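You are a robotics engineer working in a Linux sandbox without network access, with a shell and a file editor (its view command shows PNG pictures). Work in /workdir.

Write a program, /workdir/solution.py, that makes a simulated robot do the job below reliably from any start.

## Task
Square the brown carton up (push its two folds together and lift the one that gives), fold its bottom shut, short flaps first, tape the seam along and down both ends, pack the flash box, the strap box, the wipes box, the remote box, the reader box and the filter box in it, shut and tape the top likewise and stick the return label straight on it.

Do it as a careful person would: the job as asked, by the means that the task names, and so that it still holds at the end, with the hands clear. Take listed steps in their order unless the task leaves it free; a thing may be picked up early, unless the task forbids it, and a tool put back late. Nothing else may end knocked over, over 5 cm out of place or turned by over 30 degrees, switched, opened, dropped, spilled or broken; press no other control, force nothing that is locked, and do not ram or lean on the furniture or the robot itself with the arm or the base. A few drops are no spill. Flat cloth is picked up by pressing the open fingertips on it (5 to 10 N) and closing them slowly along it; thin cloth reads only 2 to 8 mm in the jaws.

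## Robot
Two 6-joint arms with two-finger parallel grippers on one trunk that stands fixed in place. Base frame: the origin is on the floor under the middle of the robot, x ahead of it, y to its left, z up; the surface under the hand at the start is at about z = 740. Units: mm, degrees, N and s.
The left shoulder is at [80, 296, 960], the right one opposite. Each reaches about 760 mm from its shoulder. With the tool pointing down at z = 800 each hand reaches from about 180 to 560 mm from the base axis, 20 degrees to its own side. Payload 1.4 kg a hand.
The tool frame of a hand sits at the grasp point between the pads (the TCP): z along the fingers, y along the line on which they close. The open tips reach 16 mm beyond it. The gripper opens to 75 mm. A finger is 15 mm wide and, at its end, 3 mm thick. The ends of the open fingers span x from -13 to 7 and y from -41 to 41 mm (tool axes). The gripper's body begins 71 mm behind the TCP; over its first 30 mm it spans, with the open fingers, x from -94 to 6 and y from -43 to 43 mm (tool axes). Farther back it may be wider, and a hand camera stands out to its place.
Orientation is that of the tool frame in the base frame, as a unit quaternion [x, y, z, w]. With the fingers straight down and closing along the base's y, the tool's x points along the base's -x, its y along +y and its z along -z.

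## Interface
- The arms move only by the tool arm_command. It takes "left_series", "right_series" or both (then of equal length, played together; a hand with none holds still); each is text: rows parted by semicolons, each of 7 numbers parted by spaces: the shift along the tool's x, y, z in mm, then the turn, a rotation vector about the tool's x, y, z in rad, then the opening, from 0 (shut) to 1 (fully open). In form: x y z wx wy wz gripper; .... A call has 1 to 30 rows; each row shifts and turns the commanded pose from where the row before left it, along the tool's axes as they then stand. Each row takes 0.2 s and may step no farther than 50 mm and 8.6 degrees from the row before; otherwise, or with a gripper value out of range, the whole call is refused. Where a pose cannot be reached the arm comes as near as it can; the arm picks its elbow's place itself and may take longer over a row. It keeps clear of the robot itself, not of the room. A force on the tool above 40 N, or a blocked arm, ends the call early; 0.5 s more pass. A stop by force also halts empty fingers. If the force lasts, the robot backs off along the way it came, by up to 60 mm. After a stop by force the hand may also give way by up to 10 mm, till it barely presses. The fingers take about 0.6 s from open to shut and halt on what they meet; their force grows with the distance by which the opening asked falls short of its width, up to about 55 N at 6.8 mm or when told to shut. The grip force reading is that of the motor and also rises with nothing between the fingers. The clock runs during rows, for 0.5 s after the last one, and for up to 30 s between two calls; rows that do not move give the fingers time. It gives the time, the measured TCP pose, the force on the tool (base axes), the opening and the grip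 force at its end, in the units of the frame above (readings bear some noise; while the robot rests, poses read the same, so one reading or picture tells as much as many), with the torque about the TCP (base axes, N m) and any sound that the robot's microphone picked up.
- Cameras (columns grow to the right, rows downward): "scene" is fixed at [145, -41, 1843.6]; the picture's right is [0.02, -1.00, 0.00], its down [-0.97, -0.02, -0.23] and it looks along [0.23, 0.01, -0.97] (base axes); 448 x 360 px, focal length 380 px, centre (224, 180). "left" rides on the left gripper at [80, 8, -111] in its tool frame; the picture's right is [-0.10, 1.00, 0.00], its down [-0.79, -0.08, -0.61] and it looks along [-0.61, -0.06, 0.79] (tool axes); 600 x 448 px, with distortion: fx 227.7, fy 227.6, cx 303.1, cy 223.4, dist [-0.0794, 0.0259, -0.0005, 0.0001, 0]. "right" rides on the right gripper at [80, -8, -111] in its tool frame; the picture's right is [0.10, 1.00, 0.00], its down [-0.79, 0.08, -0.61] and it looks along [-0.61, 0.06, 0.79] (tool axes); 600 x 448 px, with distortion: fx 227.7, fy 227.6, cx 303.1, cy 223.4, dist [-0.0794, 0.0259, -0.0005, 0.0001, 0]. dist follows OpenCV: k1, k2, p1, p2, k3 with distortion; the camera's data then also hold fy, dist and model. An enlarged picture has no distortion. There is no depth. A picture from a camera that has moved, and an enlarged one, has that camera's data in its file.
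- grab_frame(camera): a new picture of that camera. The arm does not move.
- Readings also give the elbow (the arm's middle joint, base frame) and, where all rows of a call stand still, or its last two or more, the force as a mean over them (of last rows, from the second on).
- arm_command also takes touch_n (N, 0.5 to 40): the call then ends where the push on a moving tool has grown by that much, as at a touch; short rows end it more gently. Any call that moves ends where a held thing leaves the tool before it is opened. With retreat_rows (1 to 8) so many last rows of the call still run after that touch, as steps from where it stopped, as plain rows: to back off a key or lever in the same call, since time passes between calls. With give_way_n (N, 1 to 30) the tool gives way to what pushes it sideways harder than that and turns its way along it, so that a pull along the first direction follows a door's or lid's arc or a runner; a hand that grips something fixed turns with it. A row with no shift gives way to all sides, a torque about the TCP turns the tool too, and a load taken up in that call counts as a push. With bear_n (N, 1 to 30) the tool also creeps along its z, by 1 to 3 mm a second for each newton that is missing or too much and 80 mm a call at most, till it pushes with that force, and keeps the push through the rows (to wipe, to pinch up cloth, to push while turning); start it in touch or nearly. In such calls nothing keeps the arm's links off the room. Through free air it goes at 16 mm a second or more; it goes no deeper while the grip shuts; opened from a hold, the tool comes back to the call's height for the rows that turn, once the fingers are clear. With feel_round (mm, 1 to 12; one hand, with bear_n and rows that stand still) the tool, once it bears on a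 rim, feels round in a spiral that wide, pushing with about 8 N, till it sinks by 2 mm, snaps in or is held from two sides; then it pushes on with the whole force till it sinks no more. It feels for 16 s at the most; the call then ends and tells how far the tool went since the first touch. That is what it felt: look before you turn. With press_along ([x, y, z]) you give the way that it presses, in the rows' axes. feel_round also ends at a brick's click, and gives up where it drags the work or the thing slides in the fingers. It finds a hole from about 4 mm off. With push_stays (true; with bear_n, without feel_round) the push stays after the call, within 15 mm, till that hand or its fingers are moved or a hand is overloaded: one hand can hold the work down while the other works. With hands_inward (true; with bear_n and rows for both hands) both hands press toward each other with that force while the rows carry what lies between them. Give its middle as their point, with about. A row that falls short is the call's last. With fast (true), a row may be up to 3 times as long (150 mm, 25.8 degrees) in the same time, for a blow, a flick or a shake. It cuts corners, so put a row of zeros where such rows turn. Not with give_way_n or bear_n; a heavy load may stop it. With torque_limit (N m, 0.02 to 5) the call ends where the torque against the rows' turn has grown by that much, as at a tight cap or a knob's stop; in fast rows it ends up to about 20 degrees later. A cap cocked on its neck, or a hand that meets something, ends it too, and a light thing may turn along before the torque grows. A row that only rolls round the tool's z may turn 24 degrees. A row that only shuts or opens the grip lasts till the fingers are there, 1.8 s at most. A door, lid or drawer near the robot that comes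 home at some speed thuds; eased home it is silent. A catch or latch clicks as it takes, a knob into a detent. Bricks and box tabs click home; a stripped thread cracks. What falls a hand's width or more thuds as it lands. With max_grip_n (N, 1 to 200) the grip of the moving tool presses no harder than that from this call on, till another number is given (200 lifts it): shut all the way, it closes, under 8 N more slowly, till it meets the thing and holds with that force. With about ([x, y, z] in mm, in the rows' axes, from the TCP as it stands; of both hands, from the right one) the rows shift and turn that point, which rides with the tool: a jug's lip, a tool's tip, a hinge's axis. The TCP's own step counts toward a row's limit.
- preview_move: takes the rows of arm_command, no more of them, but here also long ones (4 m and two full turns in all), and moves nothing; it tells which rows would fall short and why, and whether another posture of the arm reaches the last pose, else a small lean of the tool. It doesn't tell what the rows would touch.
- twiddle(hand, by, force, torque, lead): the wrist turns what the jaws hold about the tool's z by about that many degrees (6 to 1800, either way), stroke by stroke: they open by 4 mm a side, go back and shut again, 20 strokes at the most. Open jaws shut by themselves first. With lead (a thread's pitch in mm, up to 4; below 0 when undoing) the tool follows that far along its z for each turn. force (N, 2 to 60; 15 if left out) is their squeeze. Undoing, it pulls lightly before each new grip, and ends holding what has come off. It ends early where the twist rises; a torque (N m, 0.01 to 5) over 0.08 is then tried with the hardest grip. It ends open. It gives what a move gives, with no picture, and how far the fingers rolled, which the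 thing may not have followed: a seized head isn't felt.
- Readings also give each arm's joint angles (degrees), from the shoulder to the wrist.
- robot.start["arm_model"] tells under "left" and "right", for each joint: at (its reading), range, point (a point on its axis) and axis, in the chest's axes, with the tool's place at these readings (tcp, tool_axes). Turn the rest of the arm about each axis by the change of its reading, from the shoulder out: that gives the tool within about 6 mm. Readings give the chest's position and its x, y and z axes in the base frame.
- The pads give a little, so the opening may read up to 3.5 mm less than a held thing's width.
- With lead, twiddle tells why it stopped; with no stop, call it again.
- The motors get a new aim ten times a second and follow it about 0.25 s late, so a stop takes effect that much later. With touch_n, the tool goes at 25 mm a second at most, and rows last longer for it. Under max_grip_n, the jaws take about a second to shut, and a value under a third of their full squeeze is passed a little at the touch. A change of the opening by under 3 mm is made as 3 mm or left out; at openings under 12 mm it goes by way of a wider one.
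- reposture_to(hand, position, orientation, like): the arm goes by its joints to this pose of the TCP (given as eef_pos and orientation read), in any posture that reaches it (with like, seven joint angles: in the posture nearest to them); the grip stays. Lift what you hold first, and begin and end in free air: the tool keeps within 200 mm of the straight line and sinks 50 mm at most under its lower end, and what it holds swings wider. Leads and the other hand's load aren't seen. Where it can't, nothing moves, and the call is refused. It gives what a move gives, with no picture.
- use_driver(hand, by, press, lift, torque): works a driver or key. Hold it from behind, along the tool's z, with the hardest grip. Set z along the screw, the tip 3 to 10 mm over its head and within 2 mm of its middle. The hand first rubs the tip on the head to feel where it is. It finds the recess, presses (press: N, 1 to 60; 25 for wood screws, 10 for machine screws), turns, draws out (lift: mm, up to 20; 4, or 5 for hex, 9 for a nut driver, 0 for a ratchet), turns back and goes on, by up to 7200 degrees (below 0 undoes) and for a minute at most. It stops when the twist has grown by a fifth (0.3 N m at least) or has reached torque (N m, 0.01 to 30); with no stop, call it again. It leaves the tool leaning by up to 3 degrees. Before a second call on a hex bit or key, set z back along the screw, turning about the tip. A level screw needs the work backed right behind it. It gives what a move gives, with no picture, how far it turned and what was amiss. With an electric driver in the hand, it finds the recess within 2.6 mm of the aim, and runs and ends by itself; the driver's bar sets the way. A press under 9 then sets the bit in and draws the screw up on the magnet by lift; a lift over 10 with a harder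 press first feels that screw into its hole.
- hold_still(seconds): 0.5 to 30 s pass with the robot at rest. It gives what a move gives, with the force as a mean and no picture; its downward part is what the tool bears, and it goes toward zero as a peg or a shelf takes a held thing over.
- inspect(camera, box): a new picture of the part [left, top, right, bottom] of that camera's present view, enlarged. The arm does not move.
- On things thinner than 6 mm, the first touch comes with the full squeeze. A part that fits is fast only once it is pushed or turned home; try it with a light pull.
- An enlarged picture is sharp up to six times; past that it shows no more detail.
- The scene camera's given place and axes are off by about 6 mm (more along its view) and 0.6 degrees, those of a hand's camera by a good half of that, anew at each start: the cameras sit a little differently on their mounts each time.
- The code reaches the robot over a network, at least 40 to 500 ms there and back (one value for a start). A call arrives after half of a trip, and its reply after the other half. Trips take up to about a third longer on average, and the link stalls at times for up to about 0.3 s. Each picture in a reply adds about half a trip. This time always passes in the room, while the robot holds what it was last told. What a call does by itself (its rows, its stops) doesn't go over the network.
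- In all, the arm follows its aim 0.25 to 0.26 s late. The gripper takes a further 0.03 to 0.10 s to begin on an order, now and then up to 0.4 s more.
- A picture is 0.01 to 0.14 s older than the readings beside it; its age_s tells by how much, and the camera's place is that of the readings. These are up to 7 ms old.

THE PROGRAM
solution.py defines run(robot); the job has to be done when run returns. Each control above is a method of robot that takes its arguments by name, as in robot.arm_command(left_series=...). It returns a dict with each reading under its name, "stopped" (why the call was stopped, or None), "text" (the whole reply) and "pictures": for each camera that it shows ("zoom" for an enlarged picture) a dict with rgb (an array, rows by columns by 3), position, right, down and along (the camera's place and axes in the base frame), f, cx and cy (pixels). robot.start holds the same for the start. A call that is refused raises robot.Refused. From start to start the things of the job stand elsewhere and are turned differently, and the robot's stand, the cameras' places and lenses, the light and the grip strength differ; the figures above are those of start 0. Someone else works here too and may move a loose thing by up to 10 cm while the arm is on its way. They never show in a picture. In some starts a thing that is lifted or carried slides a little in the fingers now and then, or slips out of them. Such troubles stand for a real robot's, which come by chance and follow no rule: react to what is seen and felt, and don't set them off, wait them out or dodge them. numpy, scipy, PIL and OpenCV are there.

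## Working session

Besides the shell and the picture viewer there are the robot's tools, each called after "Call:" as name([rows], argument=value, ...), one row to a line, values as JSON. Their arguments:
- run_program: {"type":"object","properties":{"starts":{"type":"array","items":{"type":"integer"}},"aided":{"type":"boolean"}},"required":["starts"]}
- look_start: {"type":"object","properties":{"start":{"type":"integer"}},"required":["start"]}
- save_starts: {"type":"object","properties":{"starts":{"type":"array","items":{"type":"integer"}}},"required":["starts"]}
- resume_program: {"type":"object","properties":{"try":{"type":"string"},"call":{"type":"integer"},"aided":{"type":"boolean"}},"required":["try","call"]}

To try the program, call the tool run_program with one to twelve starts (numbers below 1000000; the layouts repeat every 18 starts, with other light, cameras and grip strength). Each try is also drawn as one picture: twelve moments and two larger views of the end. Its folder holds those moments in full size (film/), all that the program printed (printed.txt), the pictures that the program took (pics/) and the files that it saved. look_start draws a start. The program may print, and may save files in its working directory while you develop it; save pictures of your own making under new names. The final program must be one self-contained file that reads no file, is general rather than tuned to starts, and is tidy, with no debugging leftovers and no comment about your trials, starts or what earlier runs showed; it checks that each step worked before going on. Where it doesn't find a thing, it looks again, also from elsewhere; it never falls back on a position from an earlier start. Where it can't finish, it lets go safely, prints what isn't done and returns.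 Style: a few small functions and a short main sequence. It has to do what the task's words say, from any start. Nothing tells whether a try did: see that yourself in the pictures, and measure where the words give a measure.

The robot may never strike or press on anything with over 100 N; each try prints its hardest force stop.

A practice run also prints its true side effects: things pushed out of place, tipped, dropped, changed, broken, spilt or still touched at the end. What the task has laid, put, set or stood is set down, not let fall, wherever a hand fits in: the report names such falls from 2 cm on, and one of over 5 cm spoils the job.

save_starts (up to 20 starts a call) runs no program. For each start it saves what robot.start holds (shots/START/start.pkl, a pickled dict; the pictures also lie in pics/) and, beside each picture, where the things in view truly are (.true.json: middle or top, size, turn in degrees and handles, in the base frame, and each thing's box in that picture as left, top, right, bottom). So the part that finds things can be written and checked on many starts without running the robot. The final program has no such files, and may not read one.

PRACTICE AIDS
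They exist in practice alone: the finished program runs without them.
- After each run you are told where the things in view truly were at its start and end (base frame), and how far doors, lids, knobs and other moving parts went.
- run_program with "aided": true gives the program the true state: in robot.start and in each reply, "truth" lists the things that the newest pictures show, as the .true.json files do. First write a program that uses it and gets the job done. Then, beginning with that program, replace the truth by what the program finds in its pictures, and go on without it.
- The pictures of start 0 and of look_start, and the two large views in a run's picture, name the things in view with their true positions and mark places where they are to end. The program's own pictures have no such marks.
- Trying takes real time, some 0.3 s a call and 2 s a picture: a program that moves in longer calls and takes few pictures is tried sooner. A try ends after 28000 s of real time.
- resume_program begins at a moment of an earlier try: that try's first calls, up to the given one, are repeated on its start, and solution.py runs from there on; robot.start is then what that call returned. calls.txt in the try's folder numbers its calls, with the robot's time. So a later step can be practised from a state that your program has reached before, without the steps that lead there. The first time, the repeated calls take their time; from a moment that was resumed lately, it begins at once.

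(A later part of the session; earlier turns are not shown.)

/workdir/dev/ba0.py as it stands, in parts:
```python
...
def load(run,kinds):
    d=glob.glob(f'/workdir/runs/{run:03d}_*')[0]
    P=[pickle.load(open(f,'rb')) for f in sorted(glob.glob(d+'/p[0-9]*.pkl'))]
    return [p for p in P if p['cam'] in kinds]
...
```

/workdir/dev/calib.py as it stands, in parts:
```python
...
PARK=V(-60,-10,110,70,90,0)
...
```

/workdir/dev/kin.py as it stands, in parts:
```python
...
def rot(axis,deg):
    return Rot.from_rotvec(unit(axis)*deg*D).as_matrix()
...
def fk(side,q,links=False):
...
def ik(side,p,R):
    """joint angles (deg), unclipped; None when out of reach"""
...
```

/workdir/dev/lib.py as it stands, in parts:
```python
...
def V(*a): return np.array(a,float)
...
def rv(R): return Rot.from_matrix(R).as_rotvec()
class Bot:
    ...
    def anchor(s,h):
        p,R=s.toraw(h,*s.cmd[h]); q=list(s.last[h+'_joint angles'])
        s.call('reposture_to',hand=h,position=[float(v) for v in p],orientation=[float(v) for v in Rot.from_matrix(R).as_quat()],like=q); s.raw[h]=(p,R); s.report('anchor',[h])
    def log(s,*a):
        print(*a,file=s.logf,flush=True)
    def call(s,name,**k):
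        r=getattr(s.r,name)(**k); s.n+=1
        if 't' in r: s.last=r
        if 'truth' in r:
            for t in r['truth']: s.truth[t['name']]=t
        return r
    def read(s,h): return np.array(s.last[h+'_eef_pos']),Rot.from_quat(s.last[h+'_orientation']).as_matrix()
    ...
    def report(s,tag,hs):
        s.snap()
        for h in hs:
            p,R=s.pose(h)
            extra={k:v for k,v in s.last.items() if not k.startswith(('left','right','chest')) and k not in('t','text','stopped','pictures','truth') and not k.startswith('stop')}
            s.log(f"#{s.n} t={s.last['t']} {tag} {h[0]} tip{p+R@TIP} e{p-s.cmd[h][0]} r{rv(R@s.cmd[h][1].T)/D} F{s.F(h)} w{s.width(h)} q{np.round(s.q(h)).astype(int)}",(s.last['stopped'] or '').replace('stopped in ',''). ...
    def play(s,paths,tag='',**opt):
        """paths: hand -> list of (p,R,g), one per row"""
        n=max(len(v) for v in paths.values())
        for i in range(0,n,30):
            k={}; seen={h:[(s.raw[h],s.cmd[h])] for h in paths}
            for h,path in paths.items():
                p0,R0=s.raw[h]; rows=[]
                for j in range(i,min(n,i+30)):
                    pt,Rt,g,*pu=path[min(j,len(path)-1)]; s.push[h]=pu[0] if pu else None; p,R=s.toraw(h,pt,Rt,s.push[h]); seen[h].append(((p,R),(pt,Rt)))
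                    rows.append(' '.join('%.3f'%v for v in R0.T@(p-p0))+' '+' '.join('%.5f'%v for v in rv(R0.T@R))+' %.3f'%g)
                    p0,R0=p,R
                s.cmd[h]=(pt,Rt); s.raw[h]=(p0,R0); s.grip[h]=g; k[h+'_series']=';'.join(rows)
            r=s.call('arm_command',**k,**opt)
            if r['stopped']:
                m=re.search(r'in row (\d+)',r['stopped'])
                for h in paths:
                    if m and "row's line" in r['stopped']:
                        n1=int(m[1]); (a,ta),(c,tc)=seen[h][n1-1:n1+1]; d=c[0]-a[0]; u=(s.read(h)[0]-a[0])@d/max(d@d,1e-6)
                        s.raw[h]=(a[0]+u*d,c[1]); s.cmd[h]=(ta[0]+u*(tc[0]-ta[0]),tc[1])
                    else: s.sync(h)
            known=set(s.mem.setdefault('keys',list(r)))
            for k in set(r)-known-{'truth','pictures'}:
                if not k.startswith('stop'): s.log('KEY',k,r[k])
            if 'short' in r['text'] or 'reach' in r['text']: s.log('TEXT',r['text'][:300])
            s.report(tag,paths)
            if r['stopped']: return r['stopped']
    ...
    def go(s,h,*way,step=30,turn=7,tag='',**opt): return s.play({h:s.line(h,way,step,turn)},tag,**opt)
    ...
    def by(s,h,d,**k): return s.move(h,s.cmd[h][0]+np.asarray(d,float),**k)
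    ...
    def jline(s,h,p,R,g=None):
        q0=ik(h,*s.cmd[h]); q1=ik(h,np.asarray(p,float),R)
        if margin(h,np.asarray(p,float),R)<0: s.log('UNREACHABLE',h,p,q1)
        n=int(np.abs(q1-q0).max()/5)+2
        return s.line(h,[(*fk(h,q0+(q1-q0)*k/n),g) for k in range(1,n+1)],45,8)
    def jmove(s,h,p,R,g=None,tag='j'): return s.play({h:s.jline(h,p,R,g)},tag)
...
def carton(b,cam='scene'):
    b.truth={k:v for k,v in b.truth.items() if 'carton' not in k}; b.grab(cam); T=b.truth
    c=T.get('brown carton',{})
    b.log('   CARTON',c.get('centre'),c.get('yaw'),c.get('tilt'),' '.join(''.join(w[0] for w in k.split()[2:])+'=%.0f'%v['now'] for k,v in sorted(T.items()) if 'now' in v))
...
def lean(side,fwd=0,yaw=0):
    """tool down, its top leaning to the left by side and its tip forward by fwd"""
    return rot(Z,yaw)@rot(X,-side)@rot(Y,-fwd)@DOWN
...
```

```bash
cd /workdir/dev; cat > exp.py <<'E'
from calib import *
def tool(tilt,bend,yaw=0): return rot(Z,yaw)@lean(0,90-tilt-bend)@rot(Z,-90)@rot(Y,-17)
def parts(b): b.log('   ',{''.join(w[0] for w in k.split()[2:]):V(*v['centre']) for k,v in b.truth.items() if k.endswith('wall')})
def run(robot):
    b=Bot(robot)
    b.by('left',V(0,40,60)); b.jmove('left',V(300,350,1000),lean(0,20))
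    G=V(312,-60,856); R=tool(0,30)
    b.jmove('right',G+V(-50,0,90),R,1)
    b.go('right',(G+V(-50,0,-15),R),(G+V(0,0,-15),R),(G+10*Z,R,.5),(G+20*Z,R,0),(G+25*Z,R,0),(G+30*Z,R,0),step=15); carton(b)
    b.go('right',(V(330,-70,960),tool(30,20)),(V(400,-80,1000),tool(60,10)),step=20); carton(b); parts(b)
    b.go('right',(V(440,-90,990),tool(90,0)),step=20); carton(b); parts(b)
    b.go('right',(V(440,-90,972),tool(90,0)),step=5); carton(b); parts(b)
E
```

```text
(no output)
```

Call:
resume_program(try="018_start0", call=25, aided=true)

```text
start 0: the program ran to its end; ended at 54 s after 11 calls; force stops 0; side effects: none; picture: runs/023_start0/film.png
truly, at the start (base frame, mm): brown carton middle [400.0, 5.0, 742.0], turned -90.0 degrees; flash box middle [530.0, 314.0, 764.0], turned -90.0 degrees; brown carton inside top [355.0, 5.0, 818.0], turned -90.0 degrees; strap box middle [530.0, 224.0, 760.0], turned -90.0 degrees; wipes box middle [325.0, 314.0, 758.0], turned -90.0 degrees; remote box middle [317.0, 224.0, 757.0], turned -90.0 degrees; reader box middle [420.0, 224.0, 755.0], turned -90.0 degrees; filter box middle [425.0, 314.0, 754.0], turned -90.0 degrees; return label middle [474.0, -510.0, 815.0], turned -90.0 degrees; brown carton front bottom flap middle [311.0, 5.0, 742.0], turned to 0.0 degrees (shut 90.0, open 0.0); brown carton left bottom flap middle [315.0, 40.0, 748.0], turned to 0.0 degrees (shut 90.0, open 0.0); brown carton back bottom flap middle [311.0, -145.0, 751.0], turned to 0.0 degrees (shut 90.0, open 0.0); brown carton left wall middle [400.0, 40.0, 748.0], turned to 2.0 degrees (shut 90.0, open 0.0); brown carton back wall middle [400.0, -145.0, 751.0], turned to 178.0 degrees (shut 90.0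, open 0.0); loan tray middle [425.0, 270.0, 746.0], turned -90.0 degrees; brown carton front top flap middle [489.0, 5.0, 742.0], turned to 0.0 degrees (shut 90.0, open 0.0)
truly, at the end (base frame, mm): flash box middle [530.0, 314.0, 764.0], turned -90.0 degrees; brown carton inside top [369.0, 6.0, 818.0], turned -92.0 degrees; strap box middle [530.0, 224.0, 760.0], turned -90.0 degrees; wipes box middle [325.0, 314.0, 758.0], turned -90.0 degrees; remote box middle [317.0, 224.0, 757.0], turned -90.0 degrees; reader box middle [420.0, 224.0, 755.0], turned -90.0 degrees; filter box middle [425.0, 314.0, 754.0], turned -90.0 degrees; return label middle [474.0, -510.0, 815.0], turned -90.0 degrees; brown carton back wall middle [409.0, -119.0, 831.0], turned to 145.2 degrees (shut 90.0, open 0.0); brown carton back bottom flap middle [320.0, -116.0, 831.0], turned to 0.0 degrees (shut 90.0, open 0.0); brown carton back top flap middle [498.0, -122.0, 831.0], turned to 0.0 degrees (shut 90.0, open 0.0); brown carton right bottom flap middle [322.0, -165.0, 785.0], turned to -0.0 degrees (shut 90.0, open 0.0); brown carton left wall middle [415.0, 54.0, 788.0], turned to 34.8 degrees (shut 90.0, open 0.0); brown carton left bottom flap middle [330.0, 56.0, 787.0], turned to 1.3 degrees (shut 90.0, open 0.0); brown carton front bottom flap middle [324.0, 7.0, 742.0], turned to 0.6 degrees (shut 90.0, open 0.0); brown carton left top flap middle [500.0, 51.0, 788.0], turned to 0.0 degrees (shut 90.0, open 0.0)
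truly, parts that move: brown carton front bottom flap turns from 90 (shut) to 0 (open) degrees: 0 at the start, 0 to 0.6 on the way, 0.6 at the end; brown carton left bottom flap turns from 90 (shut) to 0 (open) degrees: 0 at the start, 0 to 1.3 on the way, 1.3 at the end; brown carton back bottom flap turns from 90 (shut) to 0 (open) degrees: 0 at the start, 0 to 0 on the way, 0 at the end; brown carton left wall turns from 90 (shut) to 0 (open) degrees: 2 at the start, 2 to 34.9 on the way, 34.8 at the end; brown carton back wall turns from 90 (shut) to 0 (open) degrees: 178 at the start, 145.1 to 178 on the way, 145.2 at the end; brown carton front top flap turns from 90 (shut) to 0 (open) degrees: 0 at the start, 0 to 0 on the way, 0 at the end; brown carton right bottom flap turns from 90 (shut) to 0 (open) degrees: -0 at the start, -0 to -0 on the way, -0 at the end; brown carton right wall turns from 90 (shut) to 0 (open) degrees: 34.9 at the start, 34.8 to 34.9 on the way, 34.8 at the end
```

```bash
cd /workdir; W=230 tools/l;  tools/pm.py -c 4 -s .8
```

```text
/workdir/runs/023_start0
resumed from /workdir/runs/018_start0/state.pk 25
#26 t=38.0 l tip[364. 158.6 805.9] e[-3. -2.2 -2.9] r[0. 0.8 0.1] F[-0.6 -1. -1.] w0.0 q[3 25 128 13 49 17] 
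#27 t=40.9 j l tip[307.2 348.5 982.4] e[-0.4 -1.4 -2.2] r[-0.3 0.4 -0.3] F[0.5 -0.9 -0.4] w0.0 q[-12 -15 115 62 86 -8] 
KEY right joints allow a turn about the tool's z of [170.0, -80.0]
#28 t=45.2 j r tip[277.5 -53.1 937.9] e[2. -0. -0.3] r[-0. 0.1 -0.1] F[-0.2 -0.3 0.3] w74.5 q[76 -11 149 -4 136 -40] 
KEY right joints allow a turn about the tool's z of [30.0, 0.0]
KEY right hand out of reach, approached as far as the arm can row 6 (row 6: the arm would meet the robot's body; short by 11.0 mm and 0.0 degrees)
TEXT t: 47.1
left_eef_pos: [296.0, 341.6, 991.4]
left_orientation: [-0.031, 0.986, -0.012, 0.166]
left_wrist_force: [-0.2, 0.0, -0.5]
left_wrist_torque: [-0.01, -0.01, 0.0]
left_gripper_width: 0.0
left_grip_force: 42.8
left_joint angles: [-11.8, -14.8, 0.0, 114.6, 61.6, 85.4, -7.5]
left_elbow: [14.0, 290
#29 t=47.1 r tip[276.9 -52.7 871.9] e[-48.7 0.4 -6.3] r[-0.1 0.1 -0.1] F[-0.2 -0.8 0.2] w74.5 q[76 5 156 -27 137 -40] 
 CARTON None None None bbf=0 btf=0 bw=145 fbf=1 lbf=1 lw=35 rbf=-0 rw=35
KEY right joints allow a turn about the tool's z of [170.0, -70.0]
#31 t=50.0 r tip[357.8 -71.9 975.5] e[-47.6 1.2 -9.8] r[0.1 -0.1 -0.2] F[-1.4 -0.2 -0.7] w0.0 q[42 1 106 46 89 -46] 
 CARTON None None None bbf=0 btf=0 bw=145 fbf=1 lbf=1 lw=35 rbf=-0 rw=35
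 {'bw': array([409., -119., 831.]), 'rw': array([407., -168., 785.]), 'lw': array([415., 54., 788.])}
KEY right joints allow a turn about the tool's z of [180.0, -60.0]
#33 t=51.5 r tip[390.9 -83.3 967.3] e[-49.1 -0.2 -7.] r[-0.1 -0.2 -0.1] F[-2.1 -2.1 -0.9] w0.0 q[31 22 78 71 75 -53] 
 CARTON None None None bbf=0 btf=0 bw=145 lbf=1 lw=35 rbf=-0 rtf=-0 rw=35
 {'bw': array([409., -119., 831.]), 'rw': array([407., -168., 785.]), 'lw': array([415., 54., 788.])}
KEY right joints allow a turn about the tool's z of [180.0, -60.0]
#35 t=53.3 r tip[391.3 -83.6 950.2] e[-48.8 -0.4 -6.1] r[-0.3 0. -0.3] F[-0.1 -0.4 0.4] w0.0 q[31 22 82 67 75 -53] 
 CARTON None None None bbf=0 btf=0 bw=145 lbf=1 lw=35 rbf=-0 rtf=-0 rw=35
 {'bw': array([409., -119., 831.]), 'rw': array([407., -168., 785.]), 'lw': array([415., 54., 788.])}
/workdir/runs/023_start0 (1432, 288) 4
```

View /workdir/pics/m.png

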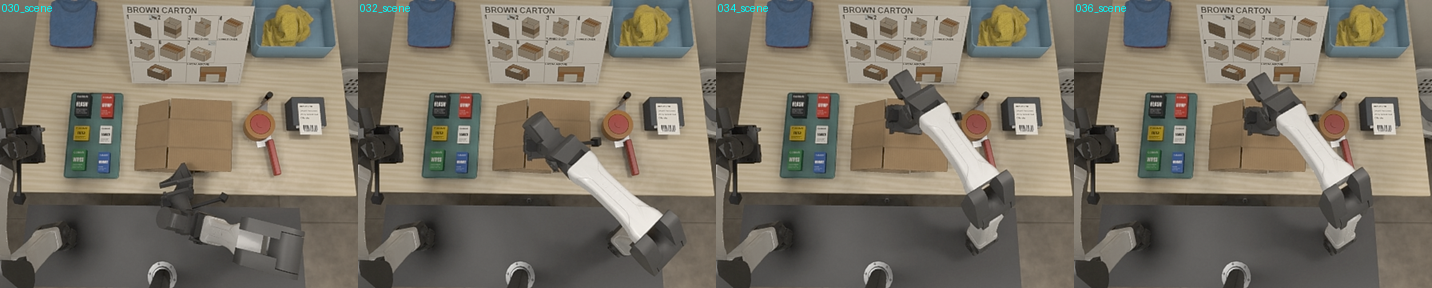

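```bash
cd /workdir/dev; python3 - <<'E'
s=open('lib.py').read()
a=s.index("            known=set(s.mem"); b=s.index("            s.report(tag,paths)")
s=s[:a]+"""            short=[h for h in paths if any(k.startswith(h+' hand out of reach') for k in r)]
            for h in short:
                s.log('SHORT',h,[v for k,v in r.items() if k.startswith(h+' hand out of reach')])
                if not r['stopped']: s.anchor(h)
"""+s[b:]
s=s.replace("and not k.startswith('stop')}","and not k.startswith('stop')}")
s+='''
def preview(b,h,poses):
    p0,R0=b.raw[h]; rows=[]
    for p,R in poses:
        rows.append(' '.join('%.3f'%v for v in R0.T@(p-p0))+' '+' '.join('%.5f'%v for v in rv(R0.T@R))+' %.3f'%b.grip[h]); p0,R0=p,R
    return b.call('preview_move',**{h+'_series':';'.join(rows)})
'''
open('lib.py','w').write(s)
E
cat > exp.py <<'E'
from calib import *
def run(robot):
    b=Bot(robot)
    b.play({'left':b.jline('left',*fk('left',PARK),0),'right':b.jline('right',V(380,-200,950),lean(0,20),0)})
    r=preview(b,'right',[(V(380-30*k,-100,900),lean(0,50)) for k in range(12)]); b.log({k:v for k,v in r.items() if k not in('truth',)})
    rng=np.random.default_rng(0); out=[]
    while len(out)<150:
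        q=rng.uniform([-20,-40,100,-80,30,-100],[100,70,174,80,150,100]); L=fk('right',q,True); p,R=fk('right',q)
        if p[2]<750 or p[0]<100 or L[3][0]>330: continue
        q0=b.q('right'); poses=[fk('right',q0+(q-q0)*k/8) for k in range(1,9)]
        try: r=preview(b,'right',poses)
        except robot.Refused as e: continue
        out.append((q0,q,r['text']))
    pickle.dump(out,open('prev.pk','wb'))
E
```

```text
(no output)
```

Call:
run_program(starts=[0], aided=true)

```text
start 0: the program ran to its end; ended at 35 s after 152 calls; force stops 0; side effects: none; picture: runs/024_start0/film.png
truly, at the start (base frame, mm): brown carton middle [400.0, 5.0, 742.0], turned -90.0 degrees; flash box middle [530.0, 314.0, 764.0], turned -90.0 degrees; brown carton inside top [355.0, 5.0, 818.0], turned -90.0 degrees; strap box middle [530.0, 224.0, 760.0], turned -90.0 degrees; wipes box middle [325.0, 314.0, 758.0], turned -90.0 degrees; remote box middle [317.0, 224.0, 757.0], turned -90.0 degrees; reader box middle [420.0, 224.0, 755.0], turned -90.0 degrees; filter box middle [425.0, 314.0, 754.0], turned -90.0 degrees; return label middle [474.0, -510.0, 815.0], turned -90.0 degrees; brown carton front bottom flap middle [311.0, 5.0, 742.0], turned to 0.0 degrees (shut 90.0, open 0.0); brown carton left bottom flap middle [315.0, 40.0, 748.0], turned to 0.0 degrees (shut 90.0, open 0.0); brown carton back bottom flap middle [311.0, -145.0, 751.0], turned to 0.0 degrees (shut 90.0, open 0.0); brown carton left wall middle [400.0, 40.0, 748.0], turned to 2.0 degrees (shut 90.0, open 0.0); brown carton back wall middle [400.0, -145.0, 751.0], turned to 178.0 degrees (shut 90.0, open 0.0); loan tray middle [425.0, 270.0, 746.0], turned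 -90.0 degrees; brown carton front top flap middle [489.0, 5.0, 742.0], turned to 0.0 degrees (shut 90.0, open 0.0)
truly, at the end (base frame, mm): brown carton middle [400.0, 5.0, 742.0], turned -90.0 degrees; flash box middle [530.0, 314.0, 764.0], turned -90.0 degrees; brown carton inside top [355.0, 5.0, 818.0], turned -90.0 degrees; strap box middle [530.0, 224.0, 760.0], turned -90.0 degrees; wipes box middle [325.0, 314.0, 758.0], turned -90.0 degrees; remote box middle [317.0, 224.0, 757.0], turned -90.0 degrees; reader box middle [420.0, 224.0, 755.0], turned -90.0 degrees; filter box middle [425.0, 314.0, 754.0], turned -90.0 degrees; return label middle [474.0, -510.0, 815.0], turned -90.0 degrees; brown carton back wall middle [400.0, -145.0, 751.0], turned to 178.0 degrees (shut 90.0, open 0.0); brown carton back bottom flap middle [311.0, -145.0, 751.0], turned to 0.0 degrees (shut 90.0, open 0.0); brown carton back top flap middle [489.0, -145.0, 751.0], turned to 0.0 degrees (shut 90.0, open 0.0); red tape gun middle [425.0, -355.0, 769.0], turned 10.0 degrees; brown carton front bottom flap middle [311.0, 5.0, 742.0], turned to 0.0 degrees (shut 90.0, open 0.0); brown carton front top flap middle [489.0, 5.0, 742.0], turned to 0.0 degrees (shut 90.0, open 0.0); brown carton left wall middle [400.0, 40.0, 748.0], turned to 2.0 degrees (shut 90.0, open 0.0)
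truly, parts that move: brown carton front bottom flap turns from 90 (shut) to 0 (open) degrees: 0 at the start, 0 to 0 on the way, 0 at the end; brown carton left bottom flap turns from 90 (shut) to 0 (open) degrees: 0 at the start, 0 to 0 on the way, 0 at the end; brown carton back bottom flap turns from 90 (shut) to 0 (open) degrees: 0 at the start, 0 to 0 on the way, 0 at the end; brown carton left wall turns from 90 (shut) to 0 (open) degrees: 2 at the start, 2 to 2 on the way, 2 at the end; brown carton back wall turns from 90 (shut) to 0 (open) degrees: 178 at the start, 178 to 178 on the way, 178 at the end; brown carton front top flap turns from 90 (shut) to 0 (open) degrees: 0 at the start, 0 to 0 on the way, 0 at the end; brown carton back top flap turns from 90 (shut) to 0 (open) degrees: 0 at the start, 0 to 0 on the way, 0 at the end
```

```bash
cd /workdir; W=900 tools/l 1; cd dev; python3 - <<'E'
import pickle,glob
o=pickle.load(open(sorted(glob.glob('/workdir/runs/*/prev.pk'))[-1],'rb'))
for q0,q,t in o[:8]: print(q.round(),t[:330].replace('\n',' | '))
E
```

```text
/workdir/runs/024_start0
{'stopped': None, 'text': "right hand would fall short: row 10, 11, 12 (row 10: the arm would meet the robot's body; short by 13.0 mm and 0.0 degrees; no clear posture reaches the last pose from here; it does with the tool turned by [7.0, 11.0, 8.0] degrees about the base axes)", 'right hand would fall short': "row 10, 11, 12 (row 10: the arm would meet the robot's body; short by 13.0 mm and 0.0 degrees; no clear posture reaches the last pose from here; it does with the tool turned by [7.0, 11.0, 8.0] degrees about the base axes)", 'pictures': {}}
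[ 56. -10. 103. -77. 128.  83.] every row is in reach
[ 53.  40. 140.  70. 128. -99.] right hand would fall short: row 7, 8 (row 7: the arm would meet the robot's body; short by 17.0 mm and 28.0 degrees; no clear posture reaches the last pose from here; it does with the tool turned by [22.0, 6.0, -19.0] degrees about the base axes)
[ 83. -36. 154. -52. 134.   8.] every row is in reach
[ 63.   3. 110.  35.  93. -38.] every row is in reach
[ 20. -23. 133.  47.  58. -90.] every row is in reach
[ 29. -18. 107.  13.  66.  34.] every row is in reach
[ 71.  16. 169. -69. 131. -87.] every row is in reach
[ 87. -15. 109. -34. 100.  11.] every row is in reach
```

```bash
cd /workdir/dev; python3 - <<'E'
from lib import *
o=pickle.load(open(sorted(glob.glob('/workdir/runs/*/prev.pk'))[-1],'rb'))
ok=[]
for q0,q,t in o:
    m=re.search(r'\(row (\d+): (.*?); short by ([\d.]+) mm and ([\d.]+)',t)
    n=int(m[1]) if m else 9
    ok+=[q0+(q-q0)*k/8 for k in range(1,n)]
    if m:
        qq=q0+(q-q0)*n/8; L=fk('right',qq,True); p,R=fk('right',qq)
        print(m[2][14:34],m[3],m[4],qq.round(),'wr',L[2].round(),'w',L[3].round(),'p',p.round(),'cam',(p+R@V(80,-8,-111)).round())
pickle.dump(ok,open('okq.pkl','wb'))
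ok=np.array(ok); L=np.array([fk('right',q,True) for q in ok]); print(len(ok),'max J4',np.sort(ok[:,2])[-5:])
for k in(2,3,4,5):
    P=L[:,k]; s=(P[:,1]>-200)&(P[:,2]<1000); print(k,P[s][np.argsort(P[s,0])[:6]].round().tolist())
E
```

```text
meet the robot's bod 17.0 28.0 [ 48.  36. 136.  67. 124. -85.] wr [239. -98. 940.] w [ 197. -146.  902.] p [ 227. -306.  847.] cam [ 309. -221.  916.]
meet the robot's bod 30.0 4.0 [ 77.  22. 121. -14. 128.  25.] wr [ 129.    5. 1046.] w [142.  61. 999.] p [247. 125. 879.] cam [137.  45. 864.]
meet the robot's bod 38.0 16.0 [ 60.  33. 133.  65. 124.  38.] wr [200. -55. 959.] w [ 172. -104.  912.] p [ 164. -261.  842.] cam [  84. -205.  938.]
meet the robot's bod 25.0 4.0 [ 41.  21. 155. -39.  91.  41.] wr [ 205. -172.  966.] w [ 242. -139.  912.] p [293. -61. 767.] cam [ 169. -106.  803.]
meet the robot's bod 9.0 8.0 [ 60.  10. 144.  46. 123. -40.] wr [ 174. -104. 1027.] w [ 162. -125.  958.] p [ 225. -246.  852.] cam [ 208. -249.  988.]
meet the robot's bod 18.0 4.0 [ 60.  28. 140. -53.  64.  15.] wr [186. -81. 966.] w [220. -23. 935.] p [205. 117. 836.] cam [172. -13. 808.]
meet the robot's bod 14.0 12.0 [ 57.  29. 134.  60. 116. -34.] wr [211. -67. 973.] w [ 184. -109.  920.] p [ 198. -263.  844.] cam [ 216. -229.  976.]
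meet the robot's bod 34.0 12.0 [ 58.  29. 131.  56. 101.  -6.] wr [212. -56. 981.] w [189. -93. 922.] p [ 149. -224.  817.] cam [ 147. -218.  954.]
meet the robot's bod 7.0 3.0 [ 48.  11. 148.  47. 117. -24.] wr [ 203. -141. 1014.] w [ 182. -164.  947.] p [ 186. -297.  837.] cam [ 165. -297.  972.]
meet the robot's bod 42.0 6.0 [-10.  -4. 169.  -4. 137.  -8.] wr [ 182. -321. 1004.] w [ 207. -326.  934.] p [ 182. -450.  818.] cam [  91. -364.  875.]
meet the robot's bod 15.0 11.0 [ 62.   9. 150.  25. 118. -43.] wr [ 156. -119. 1015.] w [ 154. -122.  941.] p [ 227. -206.  810.] cam [ 207. -248.  939.]
meet the robot's bod 39.0 6.0 [  3. -21. 142.  56. 127.   6.] wr [ 225. -292. 1132.] w [ 229. -291. 1058.] p [ 198. -389.  920.] cam [ 110. -327. 1004.]
meet the robot's bod 19.0 21.0 [ 64.   8. 164.  -4. 126. -83.] wr [ 125. -166.  988.] w [ 132. -152.  915.] p [ 259. -195.  808.] cam [ 245. -222.  941.]
meet the robot's bod 20.0 12.0 [ 56.  22. 136.  61. 111. -29.] wr [207. -78. 998.] w [ 182. -117.  941.] p [ 180. -264.  851.] cam [ 196. -245.  986.]
meet the robot's bod 26.0 11.0 [ 61.  20. 164.  -5. 142. -13.] wr [ 133. -165.  959.] w [ 134. -164.  885.] p [ 234. -266.  790.] cam [ 134. -300.  877.]
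meet the robot's bod 9.0 3.0 [ 26.  43. 126.  59.  98.  -7.] wr [ 336. -165.  924.] w [ 288. -189.  874.] p [ 166. -281.  795.] cam [ 193. -269.  929.]
meet the robot's bod 24.0 8.0 [ -5. -11. 153.  54.  79.  57.] wr [ 228. -316. 1064.] w [ 208. -314.  993.] p [ 150. -240.  849.] cam [ 138. -198.  979.]
meet the robot's bod 12.0 10.0 [ 51.   2. 152.  52. 123. -55.] wr [ 180. -151. 1031.] w [ 160. -176.  965.] p [ 208. -310.  868.] cam [ 219. -292. 1004.]
meet the robot's bod 5.0 1.0 [ 67.  22. 105.  55.  80. -22.] wr [ 196.   23. 1105.] w [ 195.   20. 1031.] p [166. -17. 866.] cam [ 190. -102.  971.]
meet the robot's bod 4.0 1.0 [ 51.   2. 137.  60. 111.  -2.] wr [ 208. -116. 1078.] w [ 193. -134. 1008.] p [ 183. -244.  876.] cam [ 134. -257. 1003.]
meet the robot's bod 21.0 6.0 [ 25.  38. 145.  32. 119. -16.] wr [ 266. -202.  919.] w [ 227. -220.  859.] p [ 162. -353.  771.] cam [ 153. -325.  905.]
meet the robot's bod 11.0 3.0 [-16. -25. 162.  30. 148.  51.] wr [ 175. -333. 1063.] w [ 192. -338.  991.] p [ 160. -456.  870.] cam [ 139. -320.  867.]
meet the robot's bod 30.0 17.0 [ -3.  28. 138.  66.  57.  46.] wr [ 320. -314.  968.] w [ 262. -311.  923.] p [ 152. -189.  871.] cam [ 209. -208.  994.]
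meet the robot's bod 7.0 4.0 [ 69.  27. 117.  61. 108. -14.] wr [ 179.    9. 1031.] w [167. -21. 965.] p [ 188. -140.  843.] cam [ 173. -156.  978.]
meet the robot's bod 6.0 1.0 [-10.  29. 163. -55. 118. -45.] wr [ 212. -327.  939.] w [ 261. -336.  885.] p [ 308. -452.  766.] cam [ 186. -433.  826.]
meet the robot's bod 13.0 22.0 [ 75.  39. 122.  67. 129. -17.] wr [143.  12. 952.] w [129. -41. 902.] p [ 209. -185.  852.] cam [ 173. -145.  978.]
meet the robot's bod 20.0 8.0 [ -3. -13. 159.  46.  85.  84.] wr [ 206. -307. 1046.] w [ 191. -307.  974.] p [ 155. -248.  816.] cam [ 168. -179.  934.]
meet the robot's bod 30.0 3.0 [ 41. -21. 150.  45. 115.  30.] wr [ 177. -200. 1098.] w [ 183. -195. 1025.] p [ 199. -249.  862.] cam [  87. -242.  941.]
meet the robot's bod 23.0 8.0 [ -9.  35. 136.  52.  51. -64.] wr [ 324. -340.  942.] w [ 274. -333.  888.] p [ 167. -243.  788.] cam [ 154. -370.  836.]
meet the robot's bod 15.0 5.0 [ 40.  14. 146.  50. 110. -19.] wr [ 232. -157. 1008.] w [ 204. -180.  943.] p [ 165. -306.  832.] cam [ 155. -304.  969.]
meet the robot's bod 11.0 7.0 [ 77.  34. 108.  65. 122.  -4.] wr [ 141.   57. 1026.] w [134.  25. 960.] p [201. -94. 856.] cam [ 149. -108.  982.]
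1114 max J4 [168.9 172.2 172.3 173.4 173.7]
2 [[103.0, -175.0, 964.0], [118.0, 31.0, 935.0], [126.0, -112.0, 994.0], [132.0, -150.0, 975.0], [145.0, -121.0, 973.0], [164.0, 27.0, 966.0]]
3 [[125.0, -112.0, 932.0], [131.0, 104.0, 940.0], [143.0, -64.0, 940.0], [159.0, -93.0, 936.0], [167.0, -132.0, 933.0], [170.0, -103.0, 991.0]]
4 [[98.0, -16.0, 937.0], [114.0, 87.0, 978.0], [133.0, -3.0, 968.0], [141.0, -12.0, 946.0], [153.0, 36.0, 947.0], [171.0, 80.0, 978.0]]
5 [[123.0, 119.0, 957.0], [157.0, 146.0, 938.0], [158.0, 105.0, 900.0], [161.0, -177.0, 763.0], [170.0, 55.0, 983.0], [175.0, 116.0, 947.0]]
```

```bash
cd /workdir/dev; python3 - <<'E'
from lib import *
def tool(tilt,bend,beta=0,yaw=0): return rot(Z,yaw)@lean(0,90-tilt-bend)@rot(Z,-90)@rot(Y,beta)
for p,R in((V(340,-130,960),tool(30,20)),(V(380,-130,995),tool(60,15)),(V(410,-130,985),tool(85,0)),(V(410,-130,971),tool(90,0)),(V(440,-130,971),tool(90,0)),(V(420,-110,971),tool(90,0,0,20))): print(p,ik('right',p,R))
E
cat > exp.py <<'E'
from calib import *
def tool(tilt,bend,yaw=0): return rot(Z,yaw)@lean(0,90-tilt-bend)@rot(Z,-90)
def parts(b): b.log('   ',{''.join(w[0] for w in k.split()[2:]):V(*v['centre']) for k,v in b.truth.items() if k.endswith('wall')})
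def run(robot):
    b=Bot(robot)
    b.go('right',(V(340,-130,960),tool(30,20)),(V(380,-130,995),tool(60,15)),step=20); carton(b); parts(b)
    b.go('right',(V(410,-130,988),tool(85,0)),step=20); carton(b); parts(b)
    b.go('right',(V(415,-130,972),tool(90,0)),step=5); carton(b); parts(b)
E
```

```text
[ 340. -130.  960.] [ 51.   -4.7 124.6  32.2 120.  -46.6]
[ 380. -130.  995.] [ 37.7  13.7  87.4  66.9  99.1 -53.3]
[ 410. -130.  985.] [ 32.5  27.5  69.3  78.9  92.7 -57.6]
[ 410. -130.  971.] [ 31.4  31.9  65.7  82.4  90.  -58.6]
[ 440. -130.  971.] [ 29.4  39.6  53.1  87.2  90.  -60.6]
[ 420. -110.  971.] [ 33.8  33.3  63.5  83.2  90.  -76.2]
```

Call:
resume_program(try="021_start0", call=29, aided=true)

```text
start 0: the program ran to its end; ended at 56 s after 6 calls; force stops 0; side effects: rt carton back bottom is still touched; picture: runs/025_start0/film.png
truly, at the start (base frame, mm): brown carton middle [400.0, 5.0, 742.0], turned -90.0 degrees; flash box middle [530.0, 314.0, 764.0], turned -90.0 degrees; brown carton inside top [355.0, 5.0, 818.0], turned -90.0 degrees; strap box middle [530.0, 224.0, 760.0], turned -90.0 degrees; wipes box middle [325.0, 314.0, 758.0], turned -90.0 degrees; remote box middle [317.0, 224.0, 757.0], turned -90.0 degrees; reader box middle [420.0, 224.0, 755.0], turned -90.0 degrees; filter box middle [425.0, 314.0, 754.0], turned -90.0 degrees; return label middle [474.0, -510.0, 815.0], turned -90.0 degrees; brown carton front bottom flap middle [311.0, 5.0, 742.0], turned to 0.0 degrees (shut 90.0, open 0.0); brown carton left bottom flap middle [315.0, 40.0, 748.0], turned to 0.0 degrees (shut 90.0, open 0.0); brown carton back bottom flap middle [311.0, -145.0, 751.0], turned to 0.0 degrees (shut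 90.0, open 0.0); brown carton left wall middle [400.0, 40.0, 748.0], turned to 2.0 degrees (shut 90.0, open 0.0); brown carton back wall middle [400.0, -145.0, 751.0], turned to 178.0 degrees (shut 90.0, open 0.0); loan tray middle [425.0, 270.0, 746.0], turned -90.0 degrees; brown carton front top flap middle [489.0, 5.0, 742.0], turned to 0.0 degrees (shut 90.0, open 0.0)
truly, at the end (base frame, mm): brown carton middle [379.0, 12.0, 865.0], turned -91.0 degrees; flash box middle [530.0, 314.0, 764.0], turned -90.0 degrees; brown carton inside top [448.0, 11.0, 920.0], turned -91.0 degrees; strap box middle [530.0, 224.0, 760.0], turned -90.0 degrees; wipes box middle [325.0, 314.0, 758.0], turned -90.0 degrees; remote box middle [317.0, 224.0, 757.0], turned -90.0 degrees; reader box middle [420.0, 224.0, 755.0], turned -90.0 degrees; filter box middle [425.0, 314.0, 754.0], turned -90.0 degrees; return label middle [474.0, -510.0, 815.0], turned -90.0 degrees; brown carton back bottom flap middle [425.0, -128.0, 962.0], turned to -4.1 degrees (shut 90.0, open 0.0); brown carton right bottom flap middle [391.0, -169.0, 953.0], turned to -0.0 degrees (shut 90.0, open 0.0); brown carton back wall middle [436.0, -128.0, 874.0], turned to 158.0 degrees (shut 90.0, open 0.0); brown carton right wall middle [404.0, -169.0, 869.0], turned to 22.0 degrees (shut 90.0, open 0.0); brown carton front bottom flap middle [366.0, 12.0, 952.0], turned to 0.4 degrees (shut 90.0, open 0.0); brown carton left bottom flap middle [398.0, 53.0, 953.0], turned to 0.5 degrees (shut 90.0, open 0.0); brown carton back top flap middle [450.0, -128.0, 786.0], turned to -0.2 degrees (shut 90.0, open 0.0)
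truly, parts that move: brown carton front bottom flap turns from 90 (shut) to 0 (open) degrees: 0 at the start, 0 to 0.6 on the way, 0.4 at the end; brown carton left bottom flap turns from 90 (shut) to 0 (open) degrees: 0 at the start, 0 to 1.3 on the way, 0.5 at the end; brown carton back bottom flap turns from 90 (shut) to 0 (open) degrees: 0 at the start, -15.3 to 0 on the way, -4.1 at the end; brown carton left wall turns from 90 (shut) to 0 (open) degrees: 2 at the start, 2 to 34.9 on the way, 34.8 at the end; brown carton back wall turns from 90 (shut) to 0 (open) degrees: 178 at the start, 145.1 to 178 on the way, 158 at the end; brown carton front top flap turns from 90 (shut) to 0 (open) degrees: 0 at the start, 0 to 0 on the way, 0 at the end; brown carton right bottom flap turns from 90 (shut) to 0 (open) degrees: -0 at the start, -0 to -0 on the way, -0 at the end; brown carton right wall turns from 90 (shut) to 0 (open) degrees: 34.9 at the start, 13.6 to 34.9 on the way, 22 at the end
```

```bash
cd /workdir; W=230 tools/l;  tools/pm.py -c 4 -s .8
```

```text
/workdir/runs/025_start0
resumed from /workdir/runs/021_start0/state.pk 29
#30 t=52.7 r tip[387.7 -126.4 978.2] e[3.1 1.5 -0.5] r[0.3 -0.7 -0.4] F[-1.1 -0.8 -1.] w2.7 q[37 12 91 64 98 -49] 
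 CARTON [352.0, 7.0, 855.0] -91.0 65 bbf=-8 btf=-0 bw=152 fbf=0 lbf=0 rbf=-0 rw=28
 {'bw': array([418., -127., 887.]), 'rw': array([382., -171., 871.])}
#32 t=54.3 r tip[418.5 -124.9 975.5] e[6.5 3. 4.3] r[0.5 -2. -0.2] F[-1.1 -1. 0.5] w2.7 q[32 25 72 76 92 -53] 
 CARTON [368.0, 8.0, 862.0] -91.0 74 bbf=-8 btf=-0 bw=153 fbf=0 lbf=0 rbf=-0 rw=27
 {'bw': array([436., -126., 881.]), 'rw': array([399., -170., 871.])}
#34 t=56.1 r tip[425.5 -127.6 968.5] e[9.5 0.2 13.5] r[0.8 -3.5 -0.6] F[-1.7 -3. 2.7] w2.7 q[30 30 66 80 90 -55] 
 CARTON [379.0, 12.0, 865.0] -91.0 81 bbf=-4 btf=-0 bw=158 fbf=0 lbf=0 rbf=-0 rw=22
 {'bw': array([436., -128., 874.]), 'rw': array([404., -169., 869.])}
/workdir/runs/025_start0 (1074, 288) 3
```

View /workdir/pics/m.png

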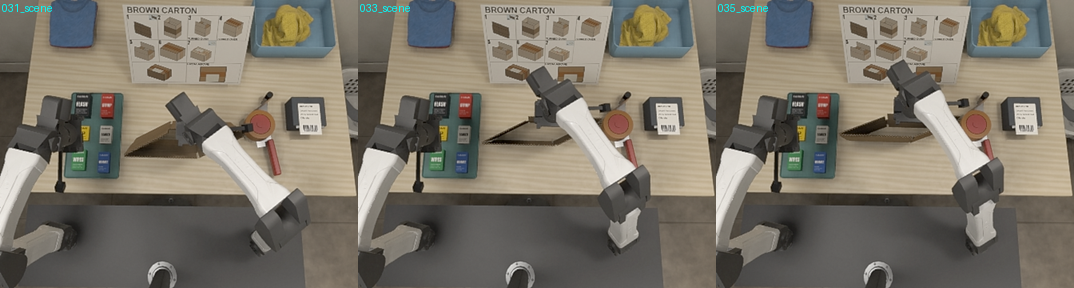

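```bash
cd /workdir; ls; ls dev tools runs | head -100; wc -l dev/*.py
```

```text
dev
pics
runs
shots
solution.py
start0
tools
dev:
M7.pkl
M7b.pkl
X7.pkl
__pycache__
ba0.py
ba1.py
ba2.py
ba3.py
cal0.pkl
cal1.pkl
cal11.pkl
cal2.pkl
cal3.pkl
calib.py
chk.py
chk2.py
exp.py
kin.py
lib.py
look.py
okq.pkl
pick_poses.py
scan.py

runs:
002_start3
003_start3
004_start0
005_start16
006_start3
007_start3
008_start3
009_start3
010_start3
011_start3
012_start0
012_start1
012_start11
012_start2
013_start0
014_start0
015_start0
016_start0
017_start0
018_start0
019_start0
020_start0
021_start0
022_start0
023_start0
024_start0
025_start0

tools:
fe
l
mont.py
pm.py
   45 dev/ba0.py
   41 dev/ba1.py
   44 dev/ba2.py
   35 dev/ba3.py
   74 dev/calib.py
   15 dev/chk.py
   21 dev/chk2.py
    8 dev/exp.py
   57 dev/kin.py
  223 dev/lib.py
   14 dev/look.py
   48 dev/pick_poses.py
   17 dev/scan.py
  642 total
```

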